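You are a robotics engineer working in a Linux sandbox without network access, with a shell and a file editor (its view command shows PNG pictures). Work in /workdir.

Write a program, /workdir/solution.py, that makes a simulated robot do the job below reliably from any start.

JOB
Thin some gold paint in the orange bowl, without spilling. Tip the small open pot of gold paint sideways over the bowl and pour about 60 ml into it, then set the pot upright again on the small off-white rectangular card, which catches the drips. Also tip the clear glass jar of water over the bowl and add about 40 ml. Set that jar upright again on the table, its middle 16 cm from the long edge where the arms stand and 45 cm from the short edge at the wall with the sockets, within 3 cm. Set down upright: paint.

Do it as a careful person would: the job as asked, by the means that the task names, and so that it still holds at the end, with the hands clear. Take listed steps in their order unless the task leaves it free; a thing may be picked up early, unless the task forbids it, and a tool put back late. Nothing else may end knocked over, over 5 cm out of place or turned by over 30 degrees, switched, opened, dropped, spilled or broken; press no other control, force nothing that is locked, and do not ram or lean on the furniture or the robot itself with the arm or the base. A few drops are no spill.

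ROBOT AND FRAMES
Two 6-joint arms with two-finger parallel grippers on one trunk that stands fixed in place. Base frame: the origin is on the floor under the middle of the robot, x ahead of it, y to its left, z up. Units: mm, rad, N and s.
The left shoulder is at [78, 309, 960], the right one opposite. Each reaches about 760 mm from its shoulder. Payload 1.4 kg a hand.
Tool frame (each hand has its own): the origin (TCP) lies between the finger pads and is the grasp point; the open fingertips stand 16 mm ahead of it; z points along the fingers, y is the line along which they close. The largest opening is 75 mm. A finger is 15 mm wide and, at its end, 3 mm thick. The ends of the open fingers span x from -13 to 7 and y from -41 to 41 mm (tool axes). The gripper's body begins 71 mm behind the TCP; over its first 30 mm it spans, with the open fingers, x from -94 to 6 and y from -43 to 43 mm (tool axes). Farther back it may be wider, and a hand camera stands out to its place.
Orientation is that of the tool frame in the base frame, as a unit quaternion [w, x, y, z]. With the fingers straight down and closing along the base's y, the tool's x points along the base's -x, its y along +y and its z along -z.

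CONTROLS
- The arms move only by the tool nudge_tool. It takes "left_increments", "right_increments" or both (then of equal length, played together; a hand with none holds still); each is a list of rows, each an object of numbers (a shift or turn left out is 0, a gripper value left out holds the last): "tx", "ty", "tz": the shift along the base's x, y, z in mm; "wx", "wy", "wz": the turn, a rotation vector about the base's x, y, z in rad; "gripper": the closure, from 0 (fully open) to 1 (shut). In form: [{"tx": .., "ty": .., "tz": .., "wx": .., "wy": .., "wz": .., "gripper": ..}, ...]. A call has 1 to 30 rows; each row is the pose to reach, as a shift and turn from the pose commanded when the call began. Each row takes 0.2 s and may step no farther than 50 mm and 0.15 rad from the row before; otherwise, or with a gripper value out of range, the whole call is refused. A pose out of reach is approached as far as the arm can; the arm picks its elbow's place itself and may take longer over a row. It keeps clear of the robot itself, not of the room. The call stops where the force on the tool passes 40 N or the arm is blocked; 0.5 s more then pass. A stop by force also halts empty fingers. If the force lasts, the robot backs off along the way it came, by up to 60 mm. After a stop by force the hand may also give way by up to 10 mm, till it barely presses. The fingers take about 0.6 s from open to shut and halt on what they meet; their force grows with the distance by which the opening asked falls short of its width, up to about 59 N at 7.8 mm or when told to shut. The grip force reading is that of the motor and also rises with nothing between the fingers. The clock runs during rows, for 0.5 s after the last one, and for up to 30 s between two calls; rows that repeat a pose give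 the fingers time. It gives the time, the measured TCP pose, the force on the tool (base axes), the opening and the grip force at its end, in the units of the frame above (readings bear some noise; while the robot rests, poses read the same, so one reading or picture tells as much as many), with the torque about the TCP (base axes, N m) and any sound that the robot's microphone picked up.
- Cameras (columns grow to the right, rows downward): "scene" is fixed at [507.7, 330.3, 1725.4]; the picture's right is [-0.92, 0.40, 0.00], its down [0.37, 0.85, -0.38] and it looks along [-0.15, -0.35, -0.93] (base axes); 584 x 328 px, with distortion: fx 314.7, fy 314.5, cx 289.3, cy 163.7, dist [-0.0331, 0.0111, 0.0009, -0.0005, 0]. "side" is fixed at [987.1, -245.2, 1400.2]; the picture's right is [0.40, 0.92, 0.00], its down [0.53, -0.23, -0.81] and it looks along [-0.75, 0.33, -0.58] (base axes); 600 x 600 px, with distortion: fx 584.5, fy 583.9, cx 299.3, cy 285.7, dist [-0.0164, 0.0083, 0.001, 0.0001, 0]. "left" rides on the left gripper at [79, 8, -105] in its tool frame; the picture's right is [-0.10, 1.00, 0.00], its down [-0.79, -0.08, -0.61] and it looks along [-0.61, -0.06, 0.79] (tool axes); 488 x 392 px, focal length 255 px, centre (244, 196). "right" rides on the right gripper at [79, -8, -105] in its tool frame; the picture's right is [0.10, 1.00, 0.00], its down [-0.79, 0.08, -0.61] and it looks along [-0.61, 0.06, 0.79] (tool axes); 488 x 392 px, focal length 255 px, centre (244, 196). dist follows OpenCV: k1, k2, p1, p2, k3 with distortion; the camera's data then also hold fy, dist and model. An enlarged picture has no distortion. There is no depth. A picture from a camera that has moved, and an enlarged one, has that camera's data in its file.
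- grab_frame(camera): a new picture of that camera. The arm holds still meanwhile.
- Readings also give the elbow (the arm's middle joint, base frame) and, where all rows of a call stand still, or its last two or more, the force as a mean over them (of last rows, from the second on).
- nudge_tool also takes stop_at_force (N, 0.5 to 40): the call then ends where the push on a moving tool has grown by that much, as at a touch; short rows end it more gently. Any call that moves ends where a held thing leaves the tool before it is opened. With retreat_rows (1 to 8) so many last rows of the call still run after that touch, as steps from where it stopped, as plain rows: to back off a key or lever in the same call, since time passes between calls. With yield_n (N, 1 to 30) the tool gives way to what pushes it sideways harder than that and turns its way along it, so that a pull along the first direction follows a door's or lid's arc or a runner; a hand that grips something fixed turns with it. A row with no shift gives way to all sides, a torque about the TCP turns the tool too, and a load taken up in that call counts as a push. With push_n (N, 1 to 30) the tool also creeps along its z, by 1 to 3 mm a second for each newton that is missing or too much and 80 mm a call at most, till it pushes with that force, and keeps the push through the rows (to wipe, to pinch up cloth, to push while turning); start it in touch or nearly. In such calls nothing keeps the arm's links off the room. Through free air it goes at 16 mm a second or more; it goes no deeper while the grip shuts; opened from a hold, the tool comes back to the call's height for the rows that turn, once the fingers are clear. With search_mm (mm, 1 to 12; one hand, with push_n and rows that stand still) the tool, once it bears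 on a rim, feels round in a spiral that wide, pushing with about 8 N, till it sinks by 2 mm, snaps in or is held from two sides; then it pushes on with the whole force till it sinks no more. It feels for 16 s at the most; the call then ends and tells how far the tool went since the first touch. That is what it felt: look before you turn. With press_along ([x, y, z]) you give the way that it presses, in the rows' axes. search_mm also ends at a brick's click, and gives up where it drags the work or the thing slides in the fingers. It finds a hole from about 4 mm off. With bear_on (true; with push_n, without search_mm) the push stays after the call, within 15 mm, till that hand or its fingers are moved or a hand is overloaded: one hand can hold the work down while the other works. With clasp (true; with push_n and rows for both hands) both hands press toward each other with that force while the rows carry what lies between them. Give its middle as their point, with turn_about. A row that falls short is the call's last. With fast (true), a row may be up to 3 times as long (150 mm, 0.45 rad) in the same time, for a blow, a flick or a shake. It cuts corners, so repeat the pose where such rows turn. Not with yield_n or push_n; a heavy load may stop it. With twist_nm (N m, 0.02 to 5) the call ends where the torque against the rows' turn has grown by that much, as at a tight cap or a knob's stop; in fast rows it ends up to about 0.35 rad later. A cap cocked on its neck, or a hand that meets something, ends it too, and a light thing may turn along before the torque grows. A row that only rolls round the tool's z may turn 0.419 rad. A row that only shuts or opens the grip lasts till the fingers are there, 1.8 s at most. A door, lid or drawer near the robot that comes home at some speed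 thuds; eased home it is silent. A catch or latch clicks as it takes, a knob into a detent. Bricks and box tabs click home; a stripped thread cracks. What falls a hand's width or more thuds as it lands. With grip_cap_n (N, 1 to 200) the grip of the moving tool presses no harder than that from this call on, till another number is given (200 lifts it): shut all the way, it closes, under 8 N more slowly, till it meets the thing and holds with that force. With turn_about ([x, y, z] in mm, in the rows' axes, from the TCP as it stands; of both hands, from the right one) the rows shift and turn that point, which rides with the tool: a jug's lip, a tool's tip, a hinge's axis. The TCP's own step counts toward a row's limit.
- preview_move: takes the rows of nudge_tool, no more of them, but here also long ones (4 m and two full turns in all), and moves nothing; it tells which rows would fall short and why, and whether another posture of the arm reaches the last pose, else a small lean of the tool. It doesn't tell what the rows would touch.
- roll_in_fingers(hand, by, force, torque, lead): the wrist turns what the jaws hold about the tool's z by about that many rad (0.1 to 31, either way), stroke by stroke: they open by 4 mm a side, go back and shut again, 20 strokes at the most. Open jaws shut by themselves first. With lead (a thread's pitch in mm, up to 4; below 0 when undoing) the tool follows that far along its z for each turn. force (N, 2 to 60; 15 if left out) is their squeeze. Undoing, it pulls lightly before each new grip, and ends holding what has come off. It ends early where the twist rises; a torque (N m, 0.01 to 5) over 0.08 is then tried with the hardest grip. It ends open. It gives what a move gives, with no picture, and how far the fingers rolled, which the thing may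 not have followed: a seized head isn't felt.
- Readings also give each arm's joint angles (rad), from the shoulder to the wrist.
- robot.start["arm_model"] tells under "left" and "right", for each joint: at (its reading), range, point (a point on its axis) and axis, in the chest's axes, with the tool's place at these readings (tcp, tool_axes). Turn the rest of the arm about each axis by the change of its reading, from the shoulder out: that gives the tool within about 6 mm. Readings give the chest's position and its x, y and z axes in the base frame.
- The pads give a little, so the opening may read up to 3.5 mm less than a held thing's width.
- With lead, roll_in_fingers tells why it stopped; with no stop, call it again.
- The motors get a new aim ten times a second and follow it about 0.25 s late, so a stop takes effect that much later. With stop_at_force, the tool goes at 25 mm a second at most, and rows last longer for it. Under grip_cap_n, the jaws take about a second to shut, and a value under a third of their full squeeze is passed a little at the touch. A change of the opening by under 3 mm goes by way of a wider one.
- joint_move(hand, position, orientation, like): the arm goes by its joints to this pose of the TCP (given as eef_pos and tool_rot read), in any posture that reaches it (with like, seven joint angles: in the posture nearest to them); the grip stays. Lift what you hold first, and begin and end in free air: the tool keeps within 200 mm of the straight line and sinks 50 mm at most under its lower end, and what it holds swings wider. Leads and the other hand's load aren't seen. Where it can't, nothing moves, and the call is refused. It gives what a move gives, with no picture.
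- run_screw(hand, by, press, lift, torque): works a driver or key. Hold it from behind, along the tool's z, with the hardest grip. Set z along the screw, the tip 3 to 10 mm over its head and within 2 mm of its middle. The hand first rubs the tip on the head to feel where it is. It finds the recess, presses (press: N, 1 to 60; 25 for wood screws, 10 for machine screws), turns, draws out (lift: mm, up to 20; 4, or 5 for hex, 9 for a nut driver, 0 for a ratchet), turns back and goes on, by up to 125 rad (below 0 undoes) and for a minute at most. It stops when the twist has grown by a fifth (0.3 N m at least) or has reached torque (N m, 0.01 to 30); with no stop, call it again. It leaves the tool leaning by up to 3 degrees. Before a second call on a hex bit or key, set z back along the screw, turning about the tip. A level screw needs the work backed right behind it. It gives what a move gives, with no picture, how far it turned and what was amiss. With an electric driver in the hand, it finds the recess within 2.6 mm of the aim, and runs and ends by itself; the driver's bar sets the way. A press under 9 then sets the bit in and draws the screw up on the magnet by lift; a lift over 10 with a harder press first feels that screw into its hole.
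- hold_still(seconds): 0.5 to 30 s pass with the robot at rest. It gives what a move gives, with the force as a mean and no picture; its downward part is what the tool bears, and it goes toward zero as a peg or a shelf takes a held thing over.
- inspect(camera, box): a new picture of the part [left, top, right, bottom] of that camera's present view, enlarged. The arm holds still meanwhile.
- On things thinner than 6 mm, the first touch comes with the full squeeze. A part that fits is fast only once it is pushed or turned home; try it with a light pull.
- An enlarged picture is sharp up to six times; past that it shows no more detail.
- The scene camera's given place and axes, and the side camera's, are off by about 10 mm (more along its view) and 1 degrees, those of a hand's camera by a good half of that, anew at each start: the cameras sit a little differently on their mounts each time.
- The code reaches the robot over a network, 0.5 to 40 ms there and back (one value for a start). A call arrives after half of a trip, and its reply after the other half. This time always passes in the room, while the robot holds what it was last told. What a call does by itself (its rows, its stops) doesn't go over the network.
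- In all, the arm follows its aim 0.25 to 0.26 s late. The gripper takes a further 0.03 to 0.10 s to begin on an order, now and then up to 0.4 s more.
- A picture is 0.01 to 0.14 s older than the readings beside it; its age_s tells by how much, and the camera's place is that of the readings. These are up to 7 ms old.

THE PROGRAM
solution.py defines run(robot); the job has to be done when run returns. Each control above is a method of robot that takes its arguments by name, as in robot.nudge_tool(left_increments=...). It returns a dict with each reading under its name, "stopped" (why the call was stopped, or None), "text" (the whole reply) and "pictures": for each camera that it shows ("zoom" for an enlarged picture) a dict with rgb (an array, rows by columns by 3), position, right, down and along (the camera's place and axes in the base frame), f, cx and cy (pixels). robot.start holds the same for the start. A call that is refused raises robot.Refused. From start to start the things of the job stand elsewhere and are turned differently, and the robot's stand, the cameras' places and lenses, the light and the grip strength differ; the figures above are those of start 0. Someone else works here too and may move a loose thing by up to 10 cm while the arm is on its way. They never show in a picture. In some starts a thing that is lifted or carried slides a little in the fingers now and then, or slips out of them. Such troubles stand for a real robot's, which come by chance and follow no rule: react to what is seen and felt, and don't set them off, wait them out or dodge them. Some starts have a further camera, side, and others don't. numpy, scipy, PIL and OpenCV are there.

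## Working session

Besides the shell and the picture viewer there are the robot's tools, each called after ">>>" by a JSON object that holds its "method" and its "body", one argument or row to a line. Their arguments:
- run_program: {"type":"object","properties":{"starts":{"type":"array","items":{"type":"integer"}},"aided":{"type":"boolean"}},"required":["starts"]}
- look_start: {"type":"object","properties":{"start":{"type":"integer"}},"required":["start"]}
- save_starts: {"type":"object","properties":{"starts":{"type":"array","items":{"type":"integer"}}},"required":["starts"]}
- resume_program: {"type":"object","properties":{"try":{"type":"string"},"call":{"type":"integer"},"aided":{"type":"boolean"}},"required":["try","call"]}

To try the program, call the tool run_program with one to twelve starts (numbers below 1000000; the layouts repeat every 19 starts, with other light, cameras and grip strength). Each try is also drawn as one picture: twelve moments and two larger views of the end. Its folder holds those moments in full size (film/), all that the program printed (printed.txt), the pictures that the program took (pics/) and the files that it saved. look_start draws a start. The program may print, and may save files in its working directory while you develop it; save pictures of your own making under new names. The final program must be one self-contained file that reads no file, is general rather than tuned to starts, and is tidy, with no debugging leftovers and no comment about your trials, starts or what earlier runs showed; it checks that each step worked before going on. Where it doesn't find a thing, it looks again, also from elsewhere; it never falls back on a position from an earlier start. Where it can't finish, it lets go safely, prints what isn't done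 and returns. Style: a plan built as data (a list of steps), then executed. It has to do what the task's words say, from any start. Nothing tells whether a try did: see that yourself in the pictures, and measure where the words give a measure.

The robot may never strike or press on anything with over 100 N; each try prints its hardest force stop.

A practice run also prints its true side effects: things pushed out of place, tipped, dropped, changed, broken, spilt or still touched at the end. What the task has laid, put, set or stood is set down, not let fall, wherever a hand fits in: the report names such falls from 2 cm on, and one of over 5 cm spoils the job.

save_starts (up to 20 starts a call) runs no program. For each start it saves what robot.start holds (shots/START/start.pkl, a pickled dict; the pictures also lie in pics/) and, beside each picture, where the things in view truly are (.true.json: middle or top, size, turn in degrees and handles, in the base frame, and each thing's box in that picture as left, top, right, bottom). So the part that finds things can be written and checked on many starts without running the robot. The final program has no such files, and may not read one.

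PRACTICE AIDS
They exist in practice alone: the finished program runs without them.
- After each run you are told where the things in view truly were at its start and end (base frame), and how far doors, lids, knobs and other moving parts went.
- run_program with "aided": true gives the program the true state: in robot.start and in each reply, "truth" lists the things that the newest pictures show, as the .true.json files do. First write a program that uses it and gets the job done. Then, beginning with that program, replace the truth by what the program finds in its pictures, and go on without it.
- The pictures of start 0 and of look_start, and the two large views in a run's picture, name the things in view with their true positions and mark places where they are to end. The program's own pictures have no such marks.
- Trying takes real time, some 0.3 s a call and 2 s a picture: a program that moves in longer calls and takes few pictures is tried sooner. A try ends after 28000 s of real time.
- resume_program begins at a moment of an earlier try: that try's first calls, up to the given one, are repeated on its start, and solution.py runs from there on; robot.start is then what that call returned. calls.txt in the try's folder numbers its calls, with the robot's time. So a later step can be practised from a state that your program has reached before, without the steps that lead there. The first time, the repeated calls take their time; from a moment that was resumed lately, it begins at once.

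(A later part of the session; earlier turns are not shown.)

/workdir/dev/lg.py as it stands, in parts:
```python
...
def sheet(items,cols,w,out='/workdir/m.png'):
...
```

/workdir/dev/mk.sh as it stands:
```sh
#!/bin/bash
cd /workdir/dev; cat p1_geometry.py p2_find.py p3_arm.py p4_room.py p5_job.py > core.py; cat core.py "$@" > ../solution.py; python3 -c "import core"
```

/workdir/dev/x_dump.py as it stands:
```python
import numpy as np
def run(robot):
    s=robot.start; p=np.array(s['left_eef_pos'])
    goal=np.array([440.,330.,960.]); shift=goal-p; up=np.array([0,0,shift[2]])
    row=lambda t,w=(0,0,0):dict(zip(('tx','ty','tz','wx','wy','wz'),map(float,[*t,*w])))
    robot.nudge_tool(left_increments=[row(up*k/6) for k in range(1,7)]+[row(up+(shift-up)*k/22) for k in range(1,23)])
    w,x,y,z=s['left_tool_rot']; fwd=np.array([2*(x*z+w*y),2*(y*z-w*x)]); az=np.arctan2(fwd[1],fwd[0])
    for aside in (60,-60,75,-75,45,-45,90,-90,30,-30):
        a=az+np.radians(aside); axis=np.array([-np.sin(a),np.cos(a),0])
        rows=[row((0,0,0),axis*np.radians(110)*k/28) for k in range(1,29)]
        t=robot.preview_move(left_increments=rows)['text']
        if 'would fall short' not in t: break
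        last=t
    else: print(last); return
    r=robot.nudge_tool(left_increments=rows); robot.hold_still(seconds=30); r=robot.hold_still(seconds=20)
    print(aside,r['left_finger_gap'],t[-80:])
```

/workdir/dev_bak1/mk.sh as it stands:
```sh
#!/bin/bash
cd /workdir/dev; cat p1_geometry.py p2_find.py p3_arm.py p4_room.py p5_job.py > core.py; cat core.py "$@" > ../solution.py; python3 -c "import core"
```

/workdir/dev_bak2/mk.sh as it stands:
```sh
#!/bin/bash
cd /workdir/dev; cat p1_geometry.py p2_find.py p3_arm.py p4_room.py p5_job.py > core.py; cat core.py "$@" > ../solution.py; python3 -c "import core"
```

View /workdir/m1.png

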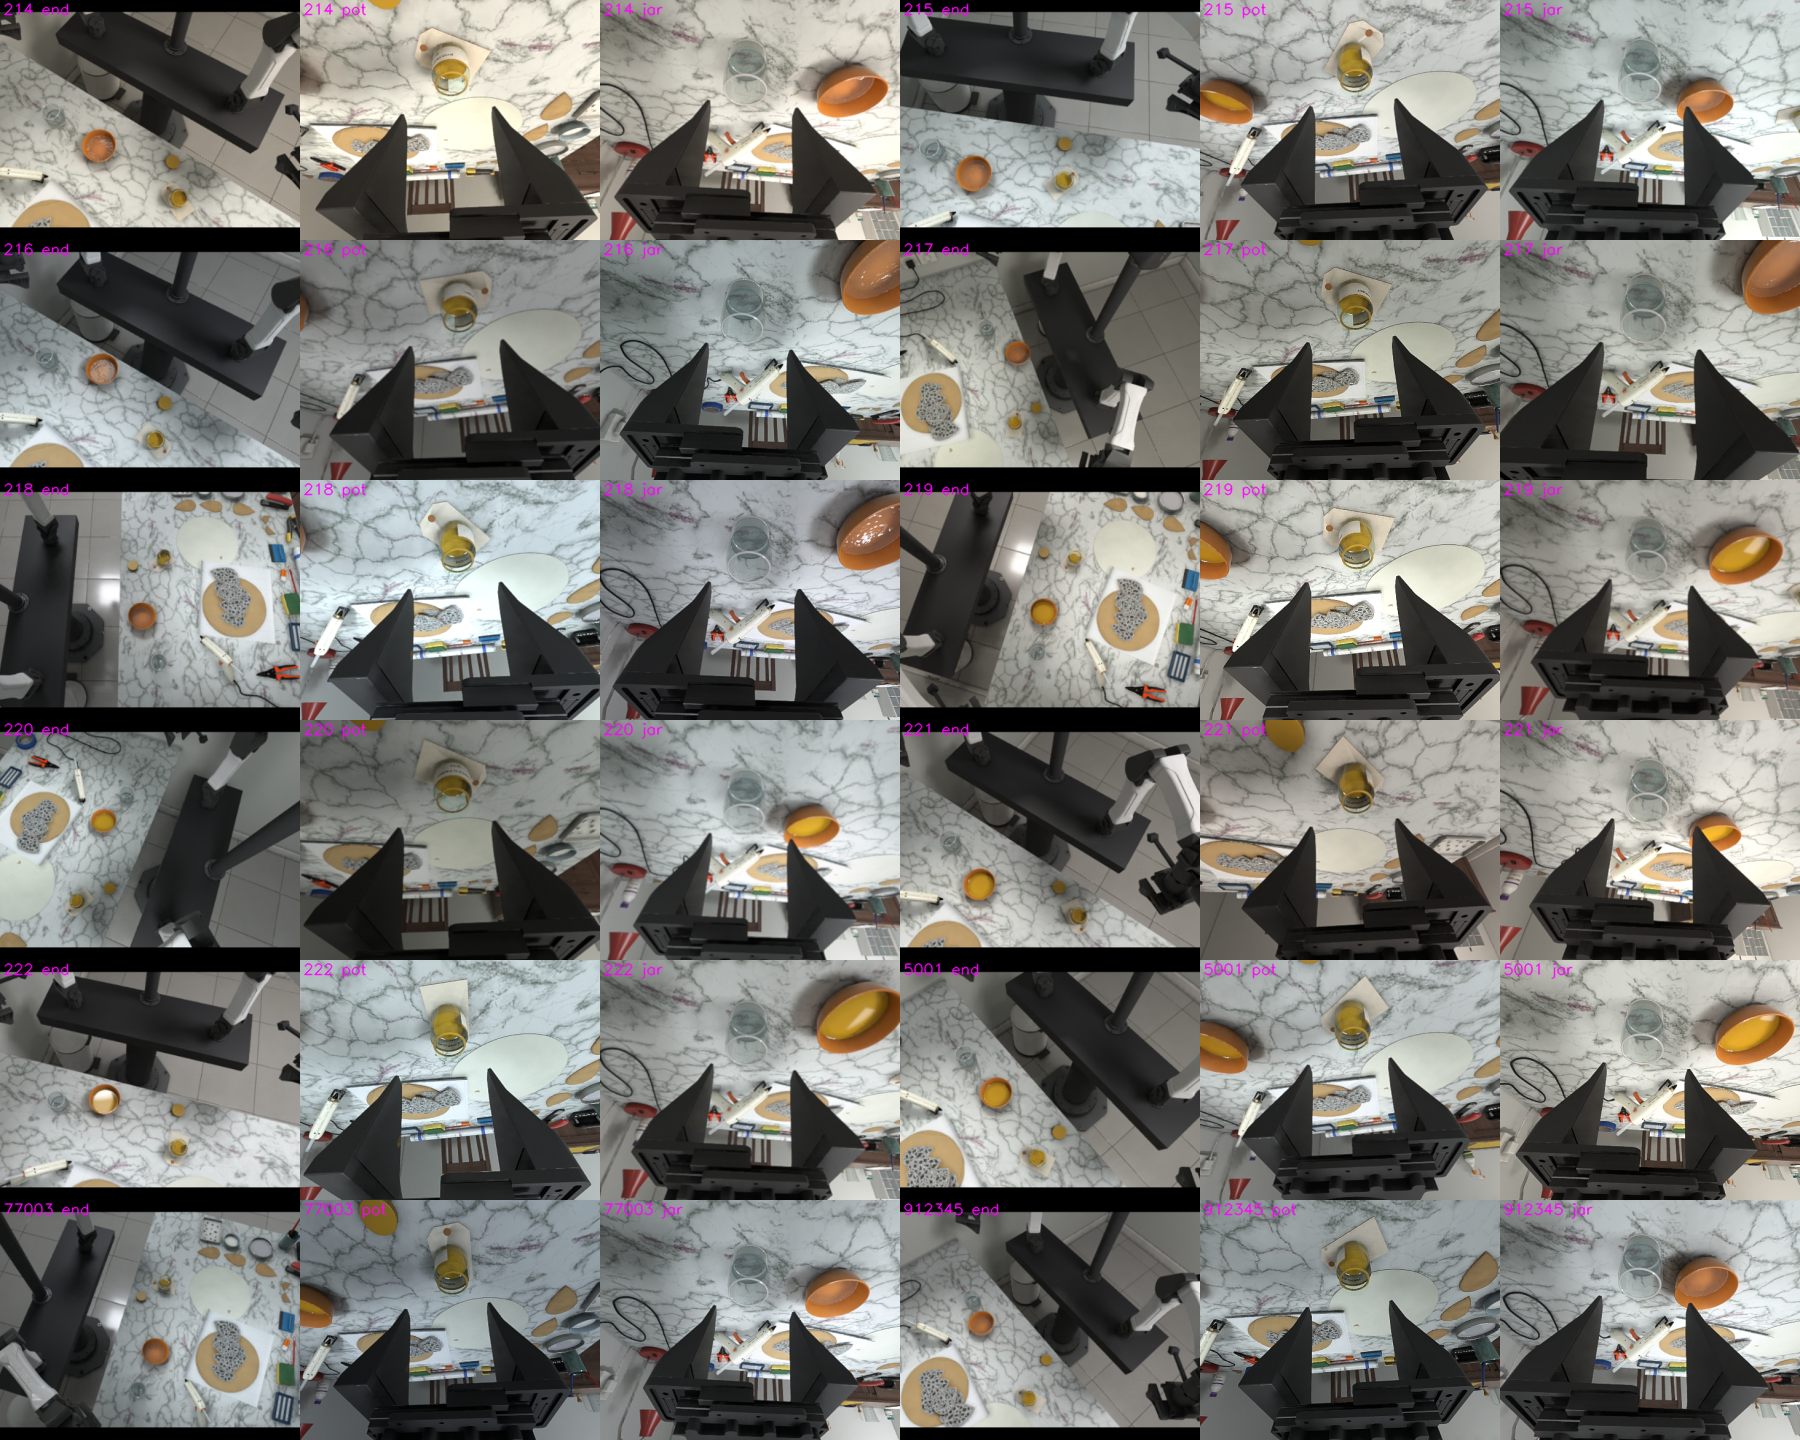

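View /workdir/m.png

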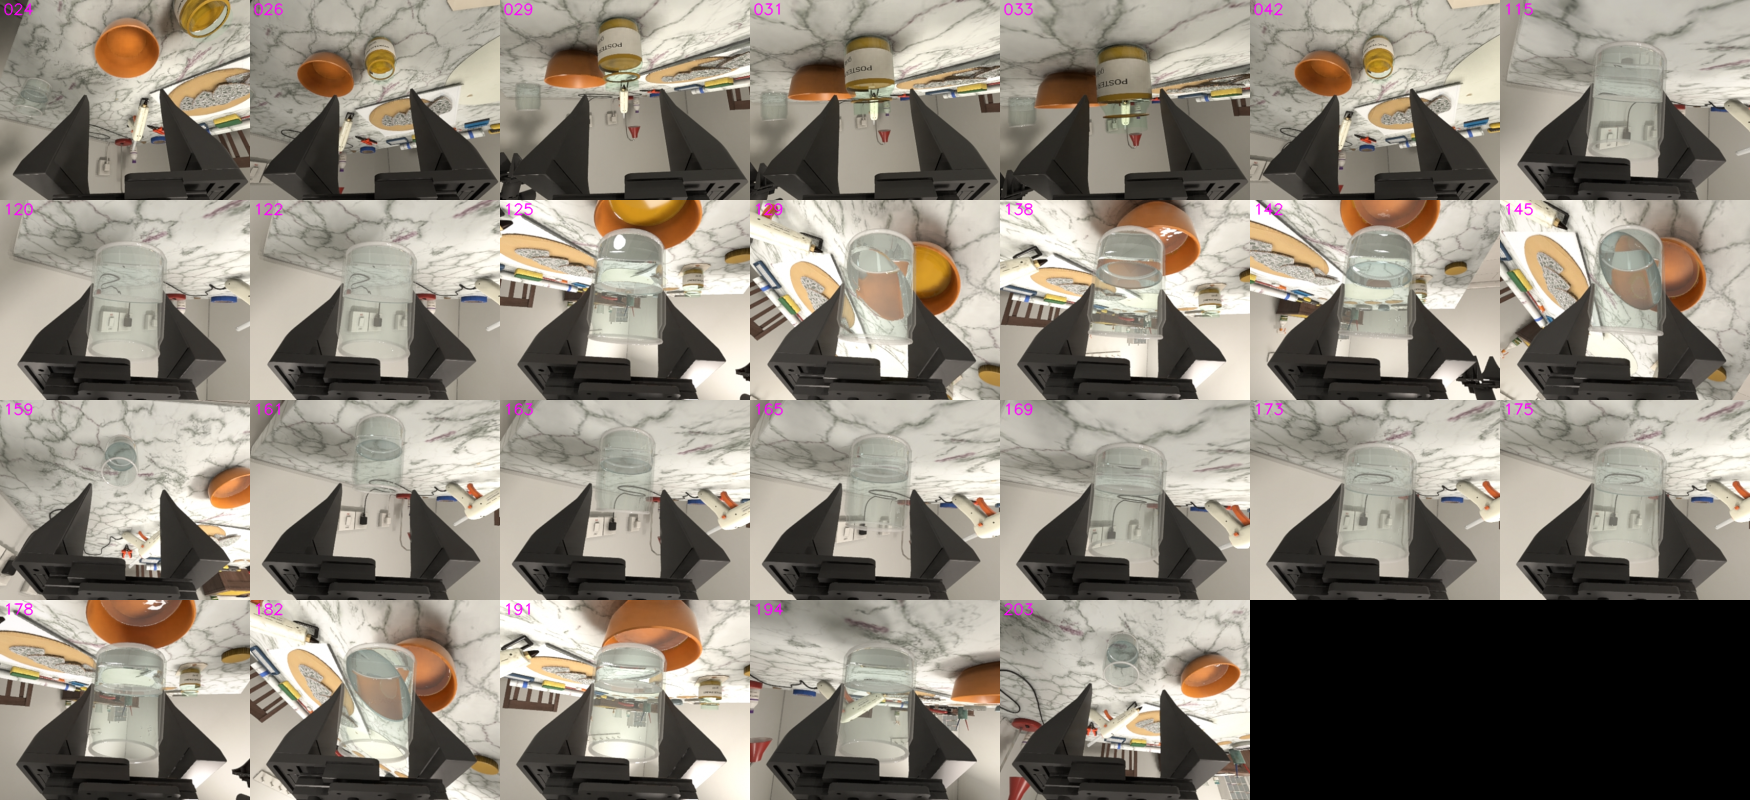

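```bash
cd /workdir/dev; sed -e 's/left_/right_/g' -e 's/\[440.,330.,960.\]/[420.,-380.,950.]/' -e 's/seconds=30/seconds=5/' -e 's/seconds=20/seconds=5/' x_dump.py > ../solution.py; for s in 214 221 5001; do echo $s $(grep inspect ../runs/063_start$s/calls.txt | tail -2); done
```

```text
214 163 234.6 s inspect 166 238.4 s inspect
221 103 145.7 s inspect 106 149.9 s inspect
5001 117 169.3 s inspect 120 172.7 s inspect
```

>>> {"method": "resume_program", "body": {
  "try": "063_start214",
  "call": 166
}}

```text
start 214: the program ran to its end; ended at 262 s after 5 calls; force stops 0; side effects: rinse jar tipped; spilled 89 ml or g; rinse jar is still touched; something was spilt; picture: runs/064_start214/film.png
truly, at the start (base frame, mm): poster paint jar middle [450.0, 100.0, 793.0], turned -90.0 degrees; bead bowl middle [433.0, -28.0, 775.0], turned -59.0 degrees; cardboard gift tag middle [438.0, 299.0, 751.0], turned 66.0 degrees; rinsing jar middle [357.0, -315.0, 795.0], turned 80.0 degrees; craft table front top [395.0, 70.0, 750.0], turned -90.0 degrees; lid middle [330.0, 220.0, 757.0], turned -90.0 degrees; glue gun stand middle [643.0, -143.0, 766.0], turned to -0.0 degrees (shut 0.0, open 135.0); loaded glue stick middle [703.0, -237.0, 868.0], turned 124.0 degrees; glue gun middle [681.0, -204.0, 778.0], turned 124.0 degrees; plain cardboard petal middle [604.0, 575.0, 751.0], turned -76.0 degrees; glue gun trigger middle [689.0, -217.0, 794.0], turned to -0.0 degrees (shut 0.0, open 16.0)
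truly, at the end (base frame, mm): poster paint jar middle [437.0, 298.0, 795.0], turned -40.0 degrees; bead bowl middle [433.0, -28.0, 775.0], turned -59.0 degrees; cardboard gift tag middle [438.0, 299.0, 751.0], turned 66.0 degrees; rinsing jar middle [431.0, -377.0, 959.0], turned 176.0 degrees; craft table front top [395.0, 70.0, 750.0], turned -90.0 degrees; glue gun switch middle [675.0, -228.0, 839.0], slid to -0.0 (shut 0.0, open 9.0); loaded glue stick middle [703.0, -237.0, 868.0], turned 124.0 degrees; socket switch middle [602.0, -658.0, 920.0], turned to 0.0 degrees (shut 0.0, open 16.0); glue gun middle [681.0, -204.0, 778.0], turned 124.0 degrees; glue gun trigger middle [689.0, -217.0, 794.0], turned to -0.0 degrees (shut 0.0, open 16.0); glue gun stand middle [643.0, -143.0, 766.0], turned to -0.0 degrees (shut 0.0, open 135.0); lid middle [330.0, 220.0, 757.0], turned -90.0 degrees; glue gun plug middle [690.0, -657.0, 920.0], turned 180.0 degrees; glue gun cord middle [800.0, -513.0, 760.0]
truly, parts that move: glue gun stand turns from 0 (shut) to 135 (open) degrees: -0 at the start, -0 to -0 on the way, -0 at the end; glue gun trigger turns from 0 (shut) to 16 (open) degrees: -0 at the start, -0 to -0 on the way, -0 at the end; glue gun switch slides from 0 (shut) to 9 (open) mm: -0 at the start, -0 to -0 on the way, -0 at the end; socket switch turns from 0 (shut) to 16 (open) degrees: 0 at the start, 0 to 0 on the way, 0 at the end
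60 70.5 every row is in reach
```

>>> {"method": "resume_program", "body": {
  "try": "063_start221",
  "call": 106
}}

```text
start 221: the program ran to its end; ended at 173 s after 5 calls; force stops 0; side effects: rinse jar tipped; spilled 89 ml or g; rinse jar is still touched; something was spilt; picture: runs/065_start221/film.png
truly, at the start (base frame, mm): poster paint jar middle [497.0, 146.0, 793.0], turned 43.0 degrees; bead bowl middle [499.0, 17.0, 775.0], turned 103.0 degrees; cardboard gift tag middle [388.0, 380.0, 751.0], turned -124.0 degrees; rinsing jar middle [359.0, -168.0, 795.0], turned -95.0 degrees; craft table front top [395.0, 120.0, 750.0], turned -90.0 degrees; lid middle [330.0, 270.0, 757.0], turned -90.0 degrees
truly, at the end (base frame, mm): poster paint jar middle [389.0, 382.0, 795.0], turned 126.0 degrees; bead bowl middle [499.0, 17.0, 775.0], turned 103.0 degrees; cardboard gift tag middle [388.0, 380.0, 751.0], turned -124.0 degrees; rinsing jar middle [423.0, -377.0, 959.0], turned 155.0 degrees; craft table front top [395.0, 120.0, 750.0], turned -90.0 degrees; socket switch middle [602.0, -608.0, 920.0], turned to 0.0 degrees (shut 0.0, open 16.0); loaded glue stick middle [703.0, -187.0, 868.0], turned 124.0 degrees; lid middle [330.0, 270.0, 757.0], turned -90.0 degrees; glue gun middle [681.0, -154.0, 778.0], turned 124.0 degrees; glue gun trigger middle [689.0, -166.0, 794.0], turned to -0.0 degrees (shut 0.0, open 16.0); glue gun stand middle [643.0, -92.0, 766.0], turned to -0.0 degrees (shut 0.0, open 135.0); glue gun cord middle [800.0, -463.0, 760.0]
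truly, parts that move: socket switch turns from 0 (shut) to 16 (open) degrees: 0 at the start, 0 to 0 on the way, 0 at the end; glue gun trigger turns from 0 (shut) to 16 (open) degrees: -0 at the start, -0 to -0 on the way, -0 at the end; glue gun stand turns from 0 (shut) to 135 (open) degrees: -0 at the start, -0 to -0 on the way, -0 at the end
60 69.3 every row is in reach
```

>>> {"method": "resume_program", "body": {
  "try": "063_start5001",
  "call": 120
}}

```text
start 5001: the program ran to its end; ended at 196 s after 5 calls; force stops 0; side effects: rinse jar tipped; spilled 89 ml or g; rinse jar is still touched; something was spilt; picture: runs/066_start5001/film.png
truly, at the start (base frame, mm): poster paint jar middle [394.0, 49.0, 793.0], turned 51.0 degrees; bead bowl middle [472.0, -87.0, 775.0], turned 14.0 degrees; cardboard gift tag middle [505.0, 191.0, 751.0], turned 114.0 degrees; rinsing jar middle [367.0, -307.0, 795.0], turned -168.0 degrees; craft table front top [445.0, 20.0, 750.0], turned -90.0 degrees; lid middle [380.0, 170.0, 757.0], turned -90.0 degrees
truly, at the end (base frame, mm): poster paint jar middle [502.0, 192.0, 795.0], turned 92.0 degrees; bead bowl middle [472.0, -87.0, 775.0], turned 14.0 degrees; cardboard gift tag middle [505.0, 191.0, 751.0], turned 114.0 degrees; rinsing jar middle [435.0, -390.0, 955.0], turned 88.0 degrees; craft table front top [445.0, 20.0, 750.0], turned -90.0 degrees; loaded glue stick middle [753.0, -287.0, 868.0], turned 124.0 degrees; glue gun middle [731.0, -254.0, 778.0], turned 124.0 degrees; glue gun stand middle [693.0, -193.0, 766.0], turned to -0.0 degrees (shut 0.0, open 135.0); socket switch middle [652.0, -708.0, 920.0], turned to 0.0 degrees (shut 0.0, open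 16.0); lid middle [380.0, 170.0, 757.0], turned -90.0 degrees; glue gun plug middle [740.0, -707.0, 920.0], turned 180.0 degrees
truly, parts that move: glue gun trigger turns from 0 (shut) to 16 (open) degrees: -0 at the start, -0 to -0 on the way, -0 at the end; socket switch turns from 0 (shut) to 16 (open) degrees: 0 at the start, 0 to 0 on the way, 0 at the end; glue gun stand turns from 0 (shut) to 135 (open) degrees: -0 at the start, -0 to -0 on the way, -0 at the end
60 69.2 every row is in reach
```

```bash
cd /workdir/dev; ./mk.sh; md5sum ../solution.py
```

```text
34be82530439af33562903c74db39149  ../solution.py
```

```bash
cd /workdir/dev; cat x_moved2.py; ./mk.sh d_log.py x_moved2.py
```

```text
def shove(j,thing,lo=25):
    rng=np.random.default_rng()
    for _ in range(200):
        d=rng.uniform(lo,100)*heading(rng.uniform(0,6.28)); p=j.room.places[thing].p+d
        if all(apart(p,q.p)>t.radius+thing.radius+10 for t,q in j.room.places.items() if t is not thing) and 50<(p-j.room.front.point)@j.room.front.inward<230: break
    j.room.places[thing]=j.room.places[thing].shifted(d); say('PRINT shoved belief of',thing.name,d)
PLAN.insert(9,("shove bowl",lambda j:shove(j,BOWL,60)))
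PLAN.insert(5,("shove card",lambda j:shove(j,CARD)))
```

>>> {"method": "run_program", "body": {
  "starts": [209,218],
  "aided": true
}}

```text
start 209: the program ran to its end; ended at 226 s after 167 calls; force stops 0; side effects: none; picture: runs/067_start209/film.png
truly, at the start (base frame, mm): poster paint jar middle [506.0, 75.0, 793.0], turned 27.0 degrees; bead bowl middle [372.0, -78.0, 775.0], turned 0.0 degrees; cardboard gift tag middle [535.0, 270.0, 751.0], turned -113.0 degrees; rinsing jar middle [373.0, -270.0, 795.0], turned -104.0 degrees; craft table front top [445.0, 20.0, 750.0], turned -90.0 degrees; lid middle [380.0, 170.0, 757.0], turned -90.0 degrees
truly, at the end (base frame, mm): poster paint jar middle [533.0, 271.0, 795.0], turned 45.0 degrees; bead bowl middle [372.0, -78.0, 775.0], turned 0.0 degrees; cardboard gift tag middle [535.0, 270.0, 751.0], turned -113.0 degrees; rinsing jar middle [480.0, -274.0, 795.0], turned -148.0 degrees; craft table front top [445.0, 20.0, 750.0], turned -90.0 degrees; lid middle [380.0, 170.0, 757.0], turned -90.0 degrees; socket switch middle [652.0, -708.0, 920.0], turned to 0.0 degrees (shut 0.0, open 16.0)
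truly, parts that move: socket switch turns from 0 (shut) to 16 (open) degrees: 0 at the start, 0 to 0 on the way, 0 at the end; glue gun trigger turns from 0 (shut) to 16 (open) degrees: -0 at the start, -0 to -0 on the way, -0 at the end; glue gun stand turns from 0 (shut) to 135 (open) degrees: -0 at the start, -0 to -0 on the way, -0 at the end; glue gun switch slides from 0 (shut) to 9 (open) mm: -0 at the start, -0 to -0 on the way, -0 at the end
The level shows about 58 ml poured from the paint pot.
Trouble in the step 'pour 40 ml of water into the bowl': the bowl seems to have been moved.
The level shows about 37 ml poured from the water jar.
Done.

start 218: the program ran to its end; ended at 191 s after 140 calls; force stops 0; side effects: none; picture: runs/067_start218/film.png
truly, at the start (base frame, mm): poster paint jar middle [614.0, 76.0, 793.0], turned 120.0 degrees; bead bowl middle [469.0, -35.0, 775.0], turned -104.0 degrees; cardboard gift tag middle [573.0, 246.0, 751.0], turned 39.0 degrees; rinsing jar middle [450.0, -288.0, 795.0], turned -113.0 degrees; craft table front top [495.0, 70.0, 750.0], turned -90.0 degrees; lid middle [430.0, 220.0, 757.0], turned -90.0 degrees
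truly, at the end (base frame, mm): poster paint jar middle [573.0, 246.0, 795.0], turned 135.0 degrees; bead bowl middle [469.0, -35.0, 775.0], turned -104.0 degrees; cardboard gift tag middle [573.0, 246.0, 751.0], turned 39.0 degrees; rinsing jar middle [531.0, -223.0, 795.0], turned -105.0 degrees; craft table front top [495.0, 70.0, 750.0], turned -90.0 degrees; lid middle [430.0, 220.0, 757.0], turned -90.0 degrees
truly, parts that move: glue gun switch slides from 0 (shut) to 9 (open) mm: -0 at the start, -0 to -0 on the way, -0 at the end; socket switch turns from 0 (shut) to 16 (open) degrees: 0 at the start, 0 to 0 on the way, 0 at the end; glue gun trigger turns from 0 (shut) to 16 (open) degrees: -0 at the start, -0 to -0 on the way, -0 at the end; glue gun stand turns from 0 (shut) to 135 (open) degrees: -0 at the start, -0 to -0 on the way, -0 at the end
The level shows about 64 ml poured from the paint pot.
Trouble in the step 'pour 40 ml of water into the bowl': the bowl seems to have been moved.
The level shows about 38 ml poured from the water jar.
Done.
```

```bash
cd /workdir/dev; grep -h "shoved\|HUNT" ../runs/067_*/log.txt; ./mk.sh; cd ..; rm -rf __pycache__; md5sum solution.py dev_bak2/final_v4.py; python3 -m pyflakes solution.py 2>&1 | head -3; awk 'length>120' solution.py | wc -l; grep -n -i "truth\|pickle\|open(\|trial\|debug\|todo" solution.py; grep -n "print(" solution.py
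```

```text
  74  81.7 PRINT shoved belief of card [-51.2 -83.1   0. ]
  78  86.4 HUNT card
 123 136.2 PRINT shoved belief of bowl [28.8 79.3  0. ]
  74  80.3 PRINT shoved belief of card [20.6 96.1  0. ]
  78  85.7 HUNT card
 122 137.0 PRINT shoved belief of bowl [-5.3 73.3  0. ]
34be82530439af33562903c74db39149  solution.py
34be82530439af33562903c74db39149  dev_bak2/final_v4.py
python3.13: No module named pyflakes
0
1375:        print(f"The level shows about {poured:.0f} ml poured from the {vessel.name}.")
1466:        print(f"Trouble in the step '{name}': {trouble}.")
1479:            print("Not done: " + "; ".join(name for name, *_ in PLAN[index:]) + ".")
1481:    print("Done.")
```

```bash
cd /workdir/dev; PYTHONDONTWRITEBYTECODE=1 python3 - <<'E'
import cv2,glob
from lg import sheet
d='../runs/063_start5001/pics/'
fs=sorted(glob.glob(d+'*_right.png')); L=sorted(glob.glob(d+'*_left.png'))
sheet([(f.split('/')[-1][:3],cv2.imread(f)[...,::-1].copy()) for f in [f for f in fs if f>L[-1]][1:6]],5,300)
E
md5sum ../solution.py; ls -d ../__pycache__ 2>/dev/null
```

```text
34be82530439af33562903c74db39149  ../solution.py
```

View /workdir/m.png

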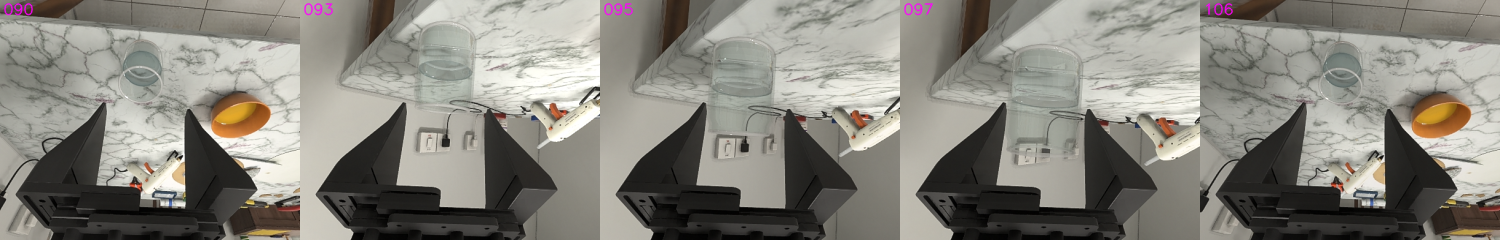

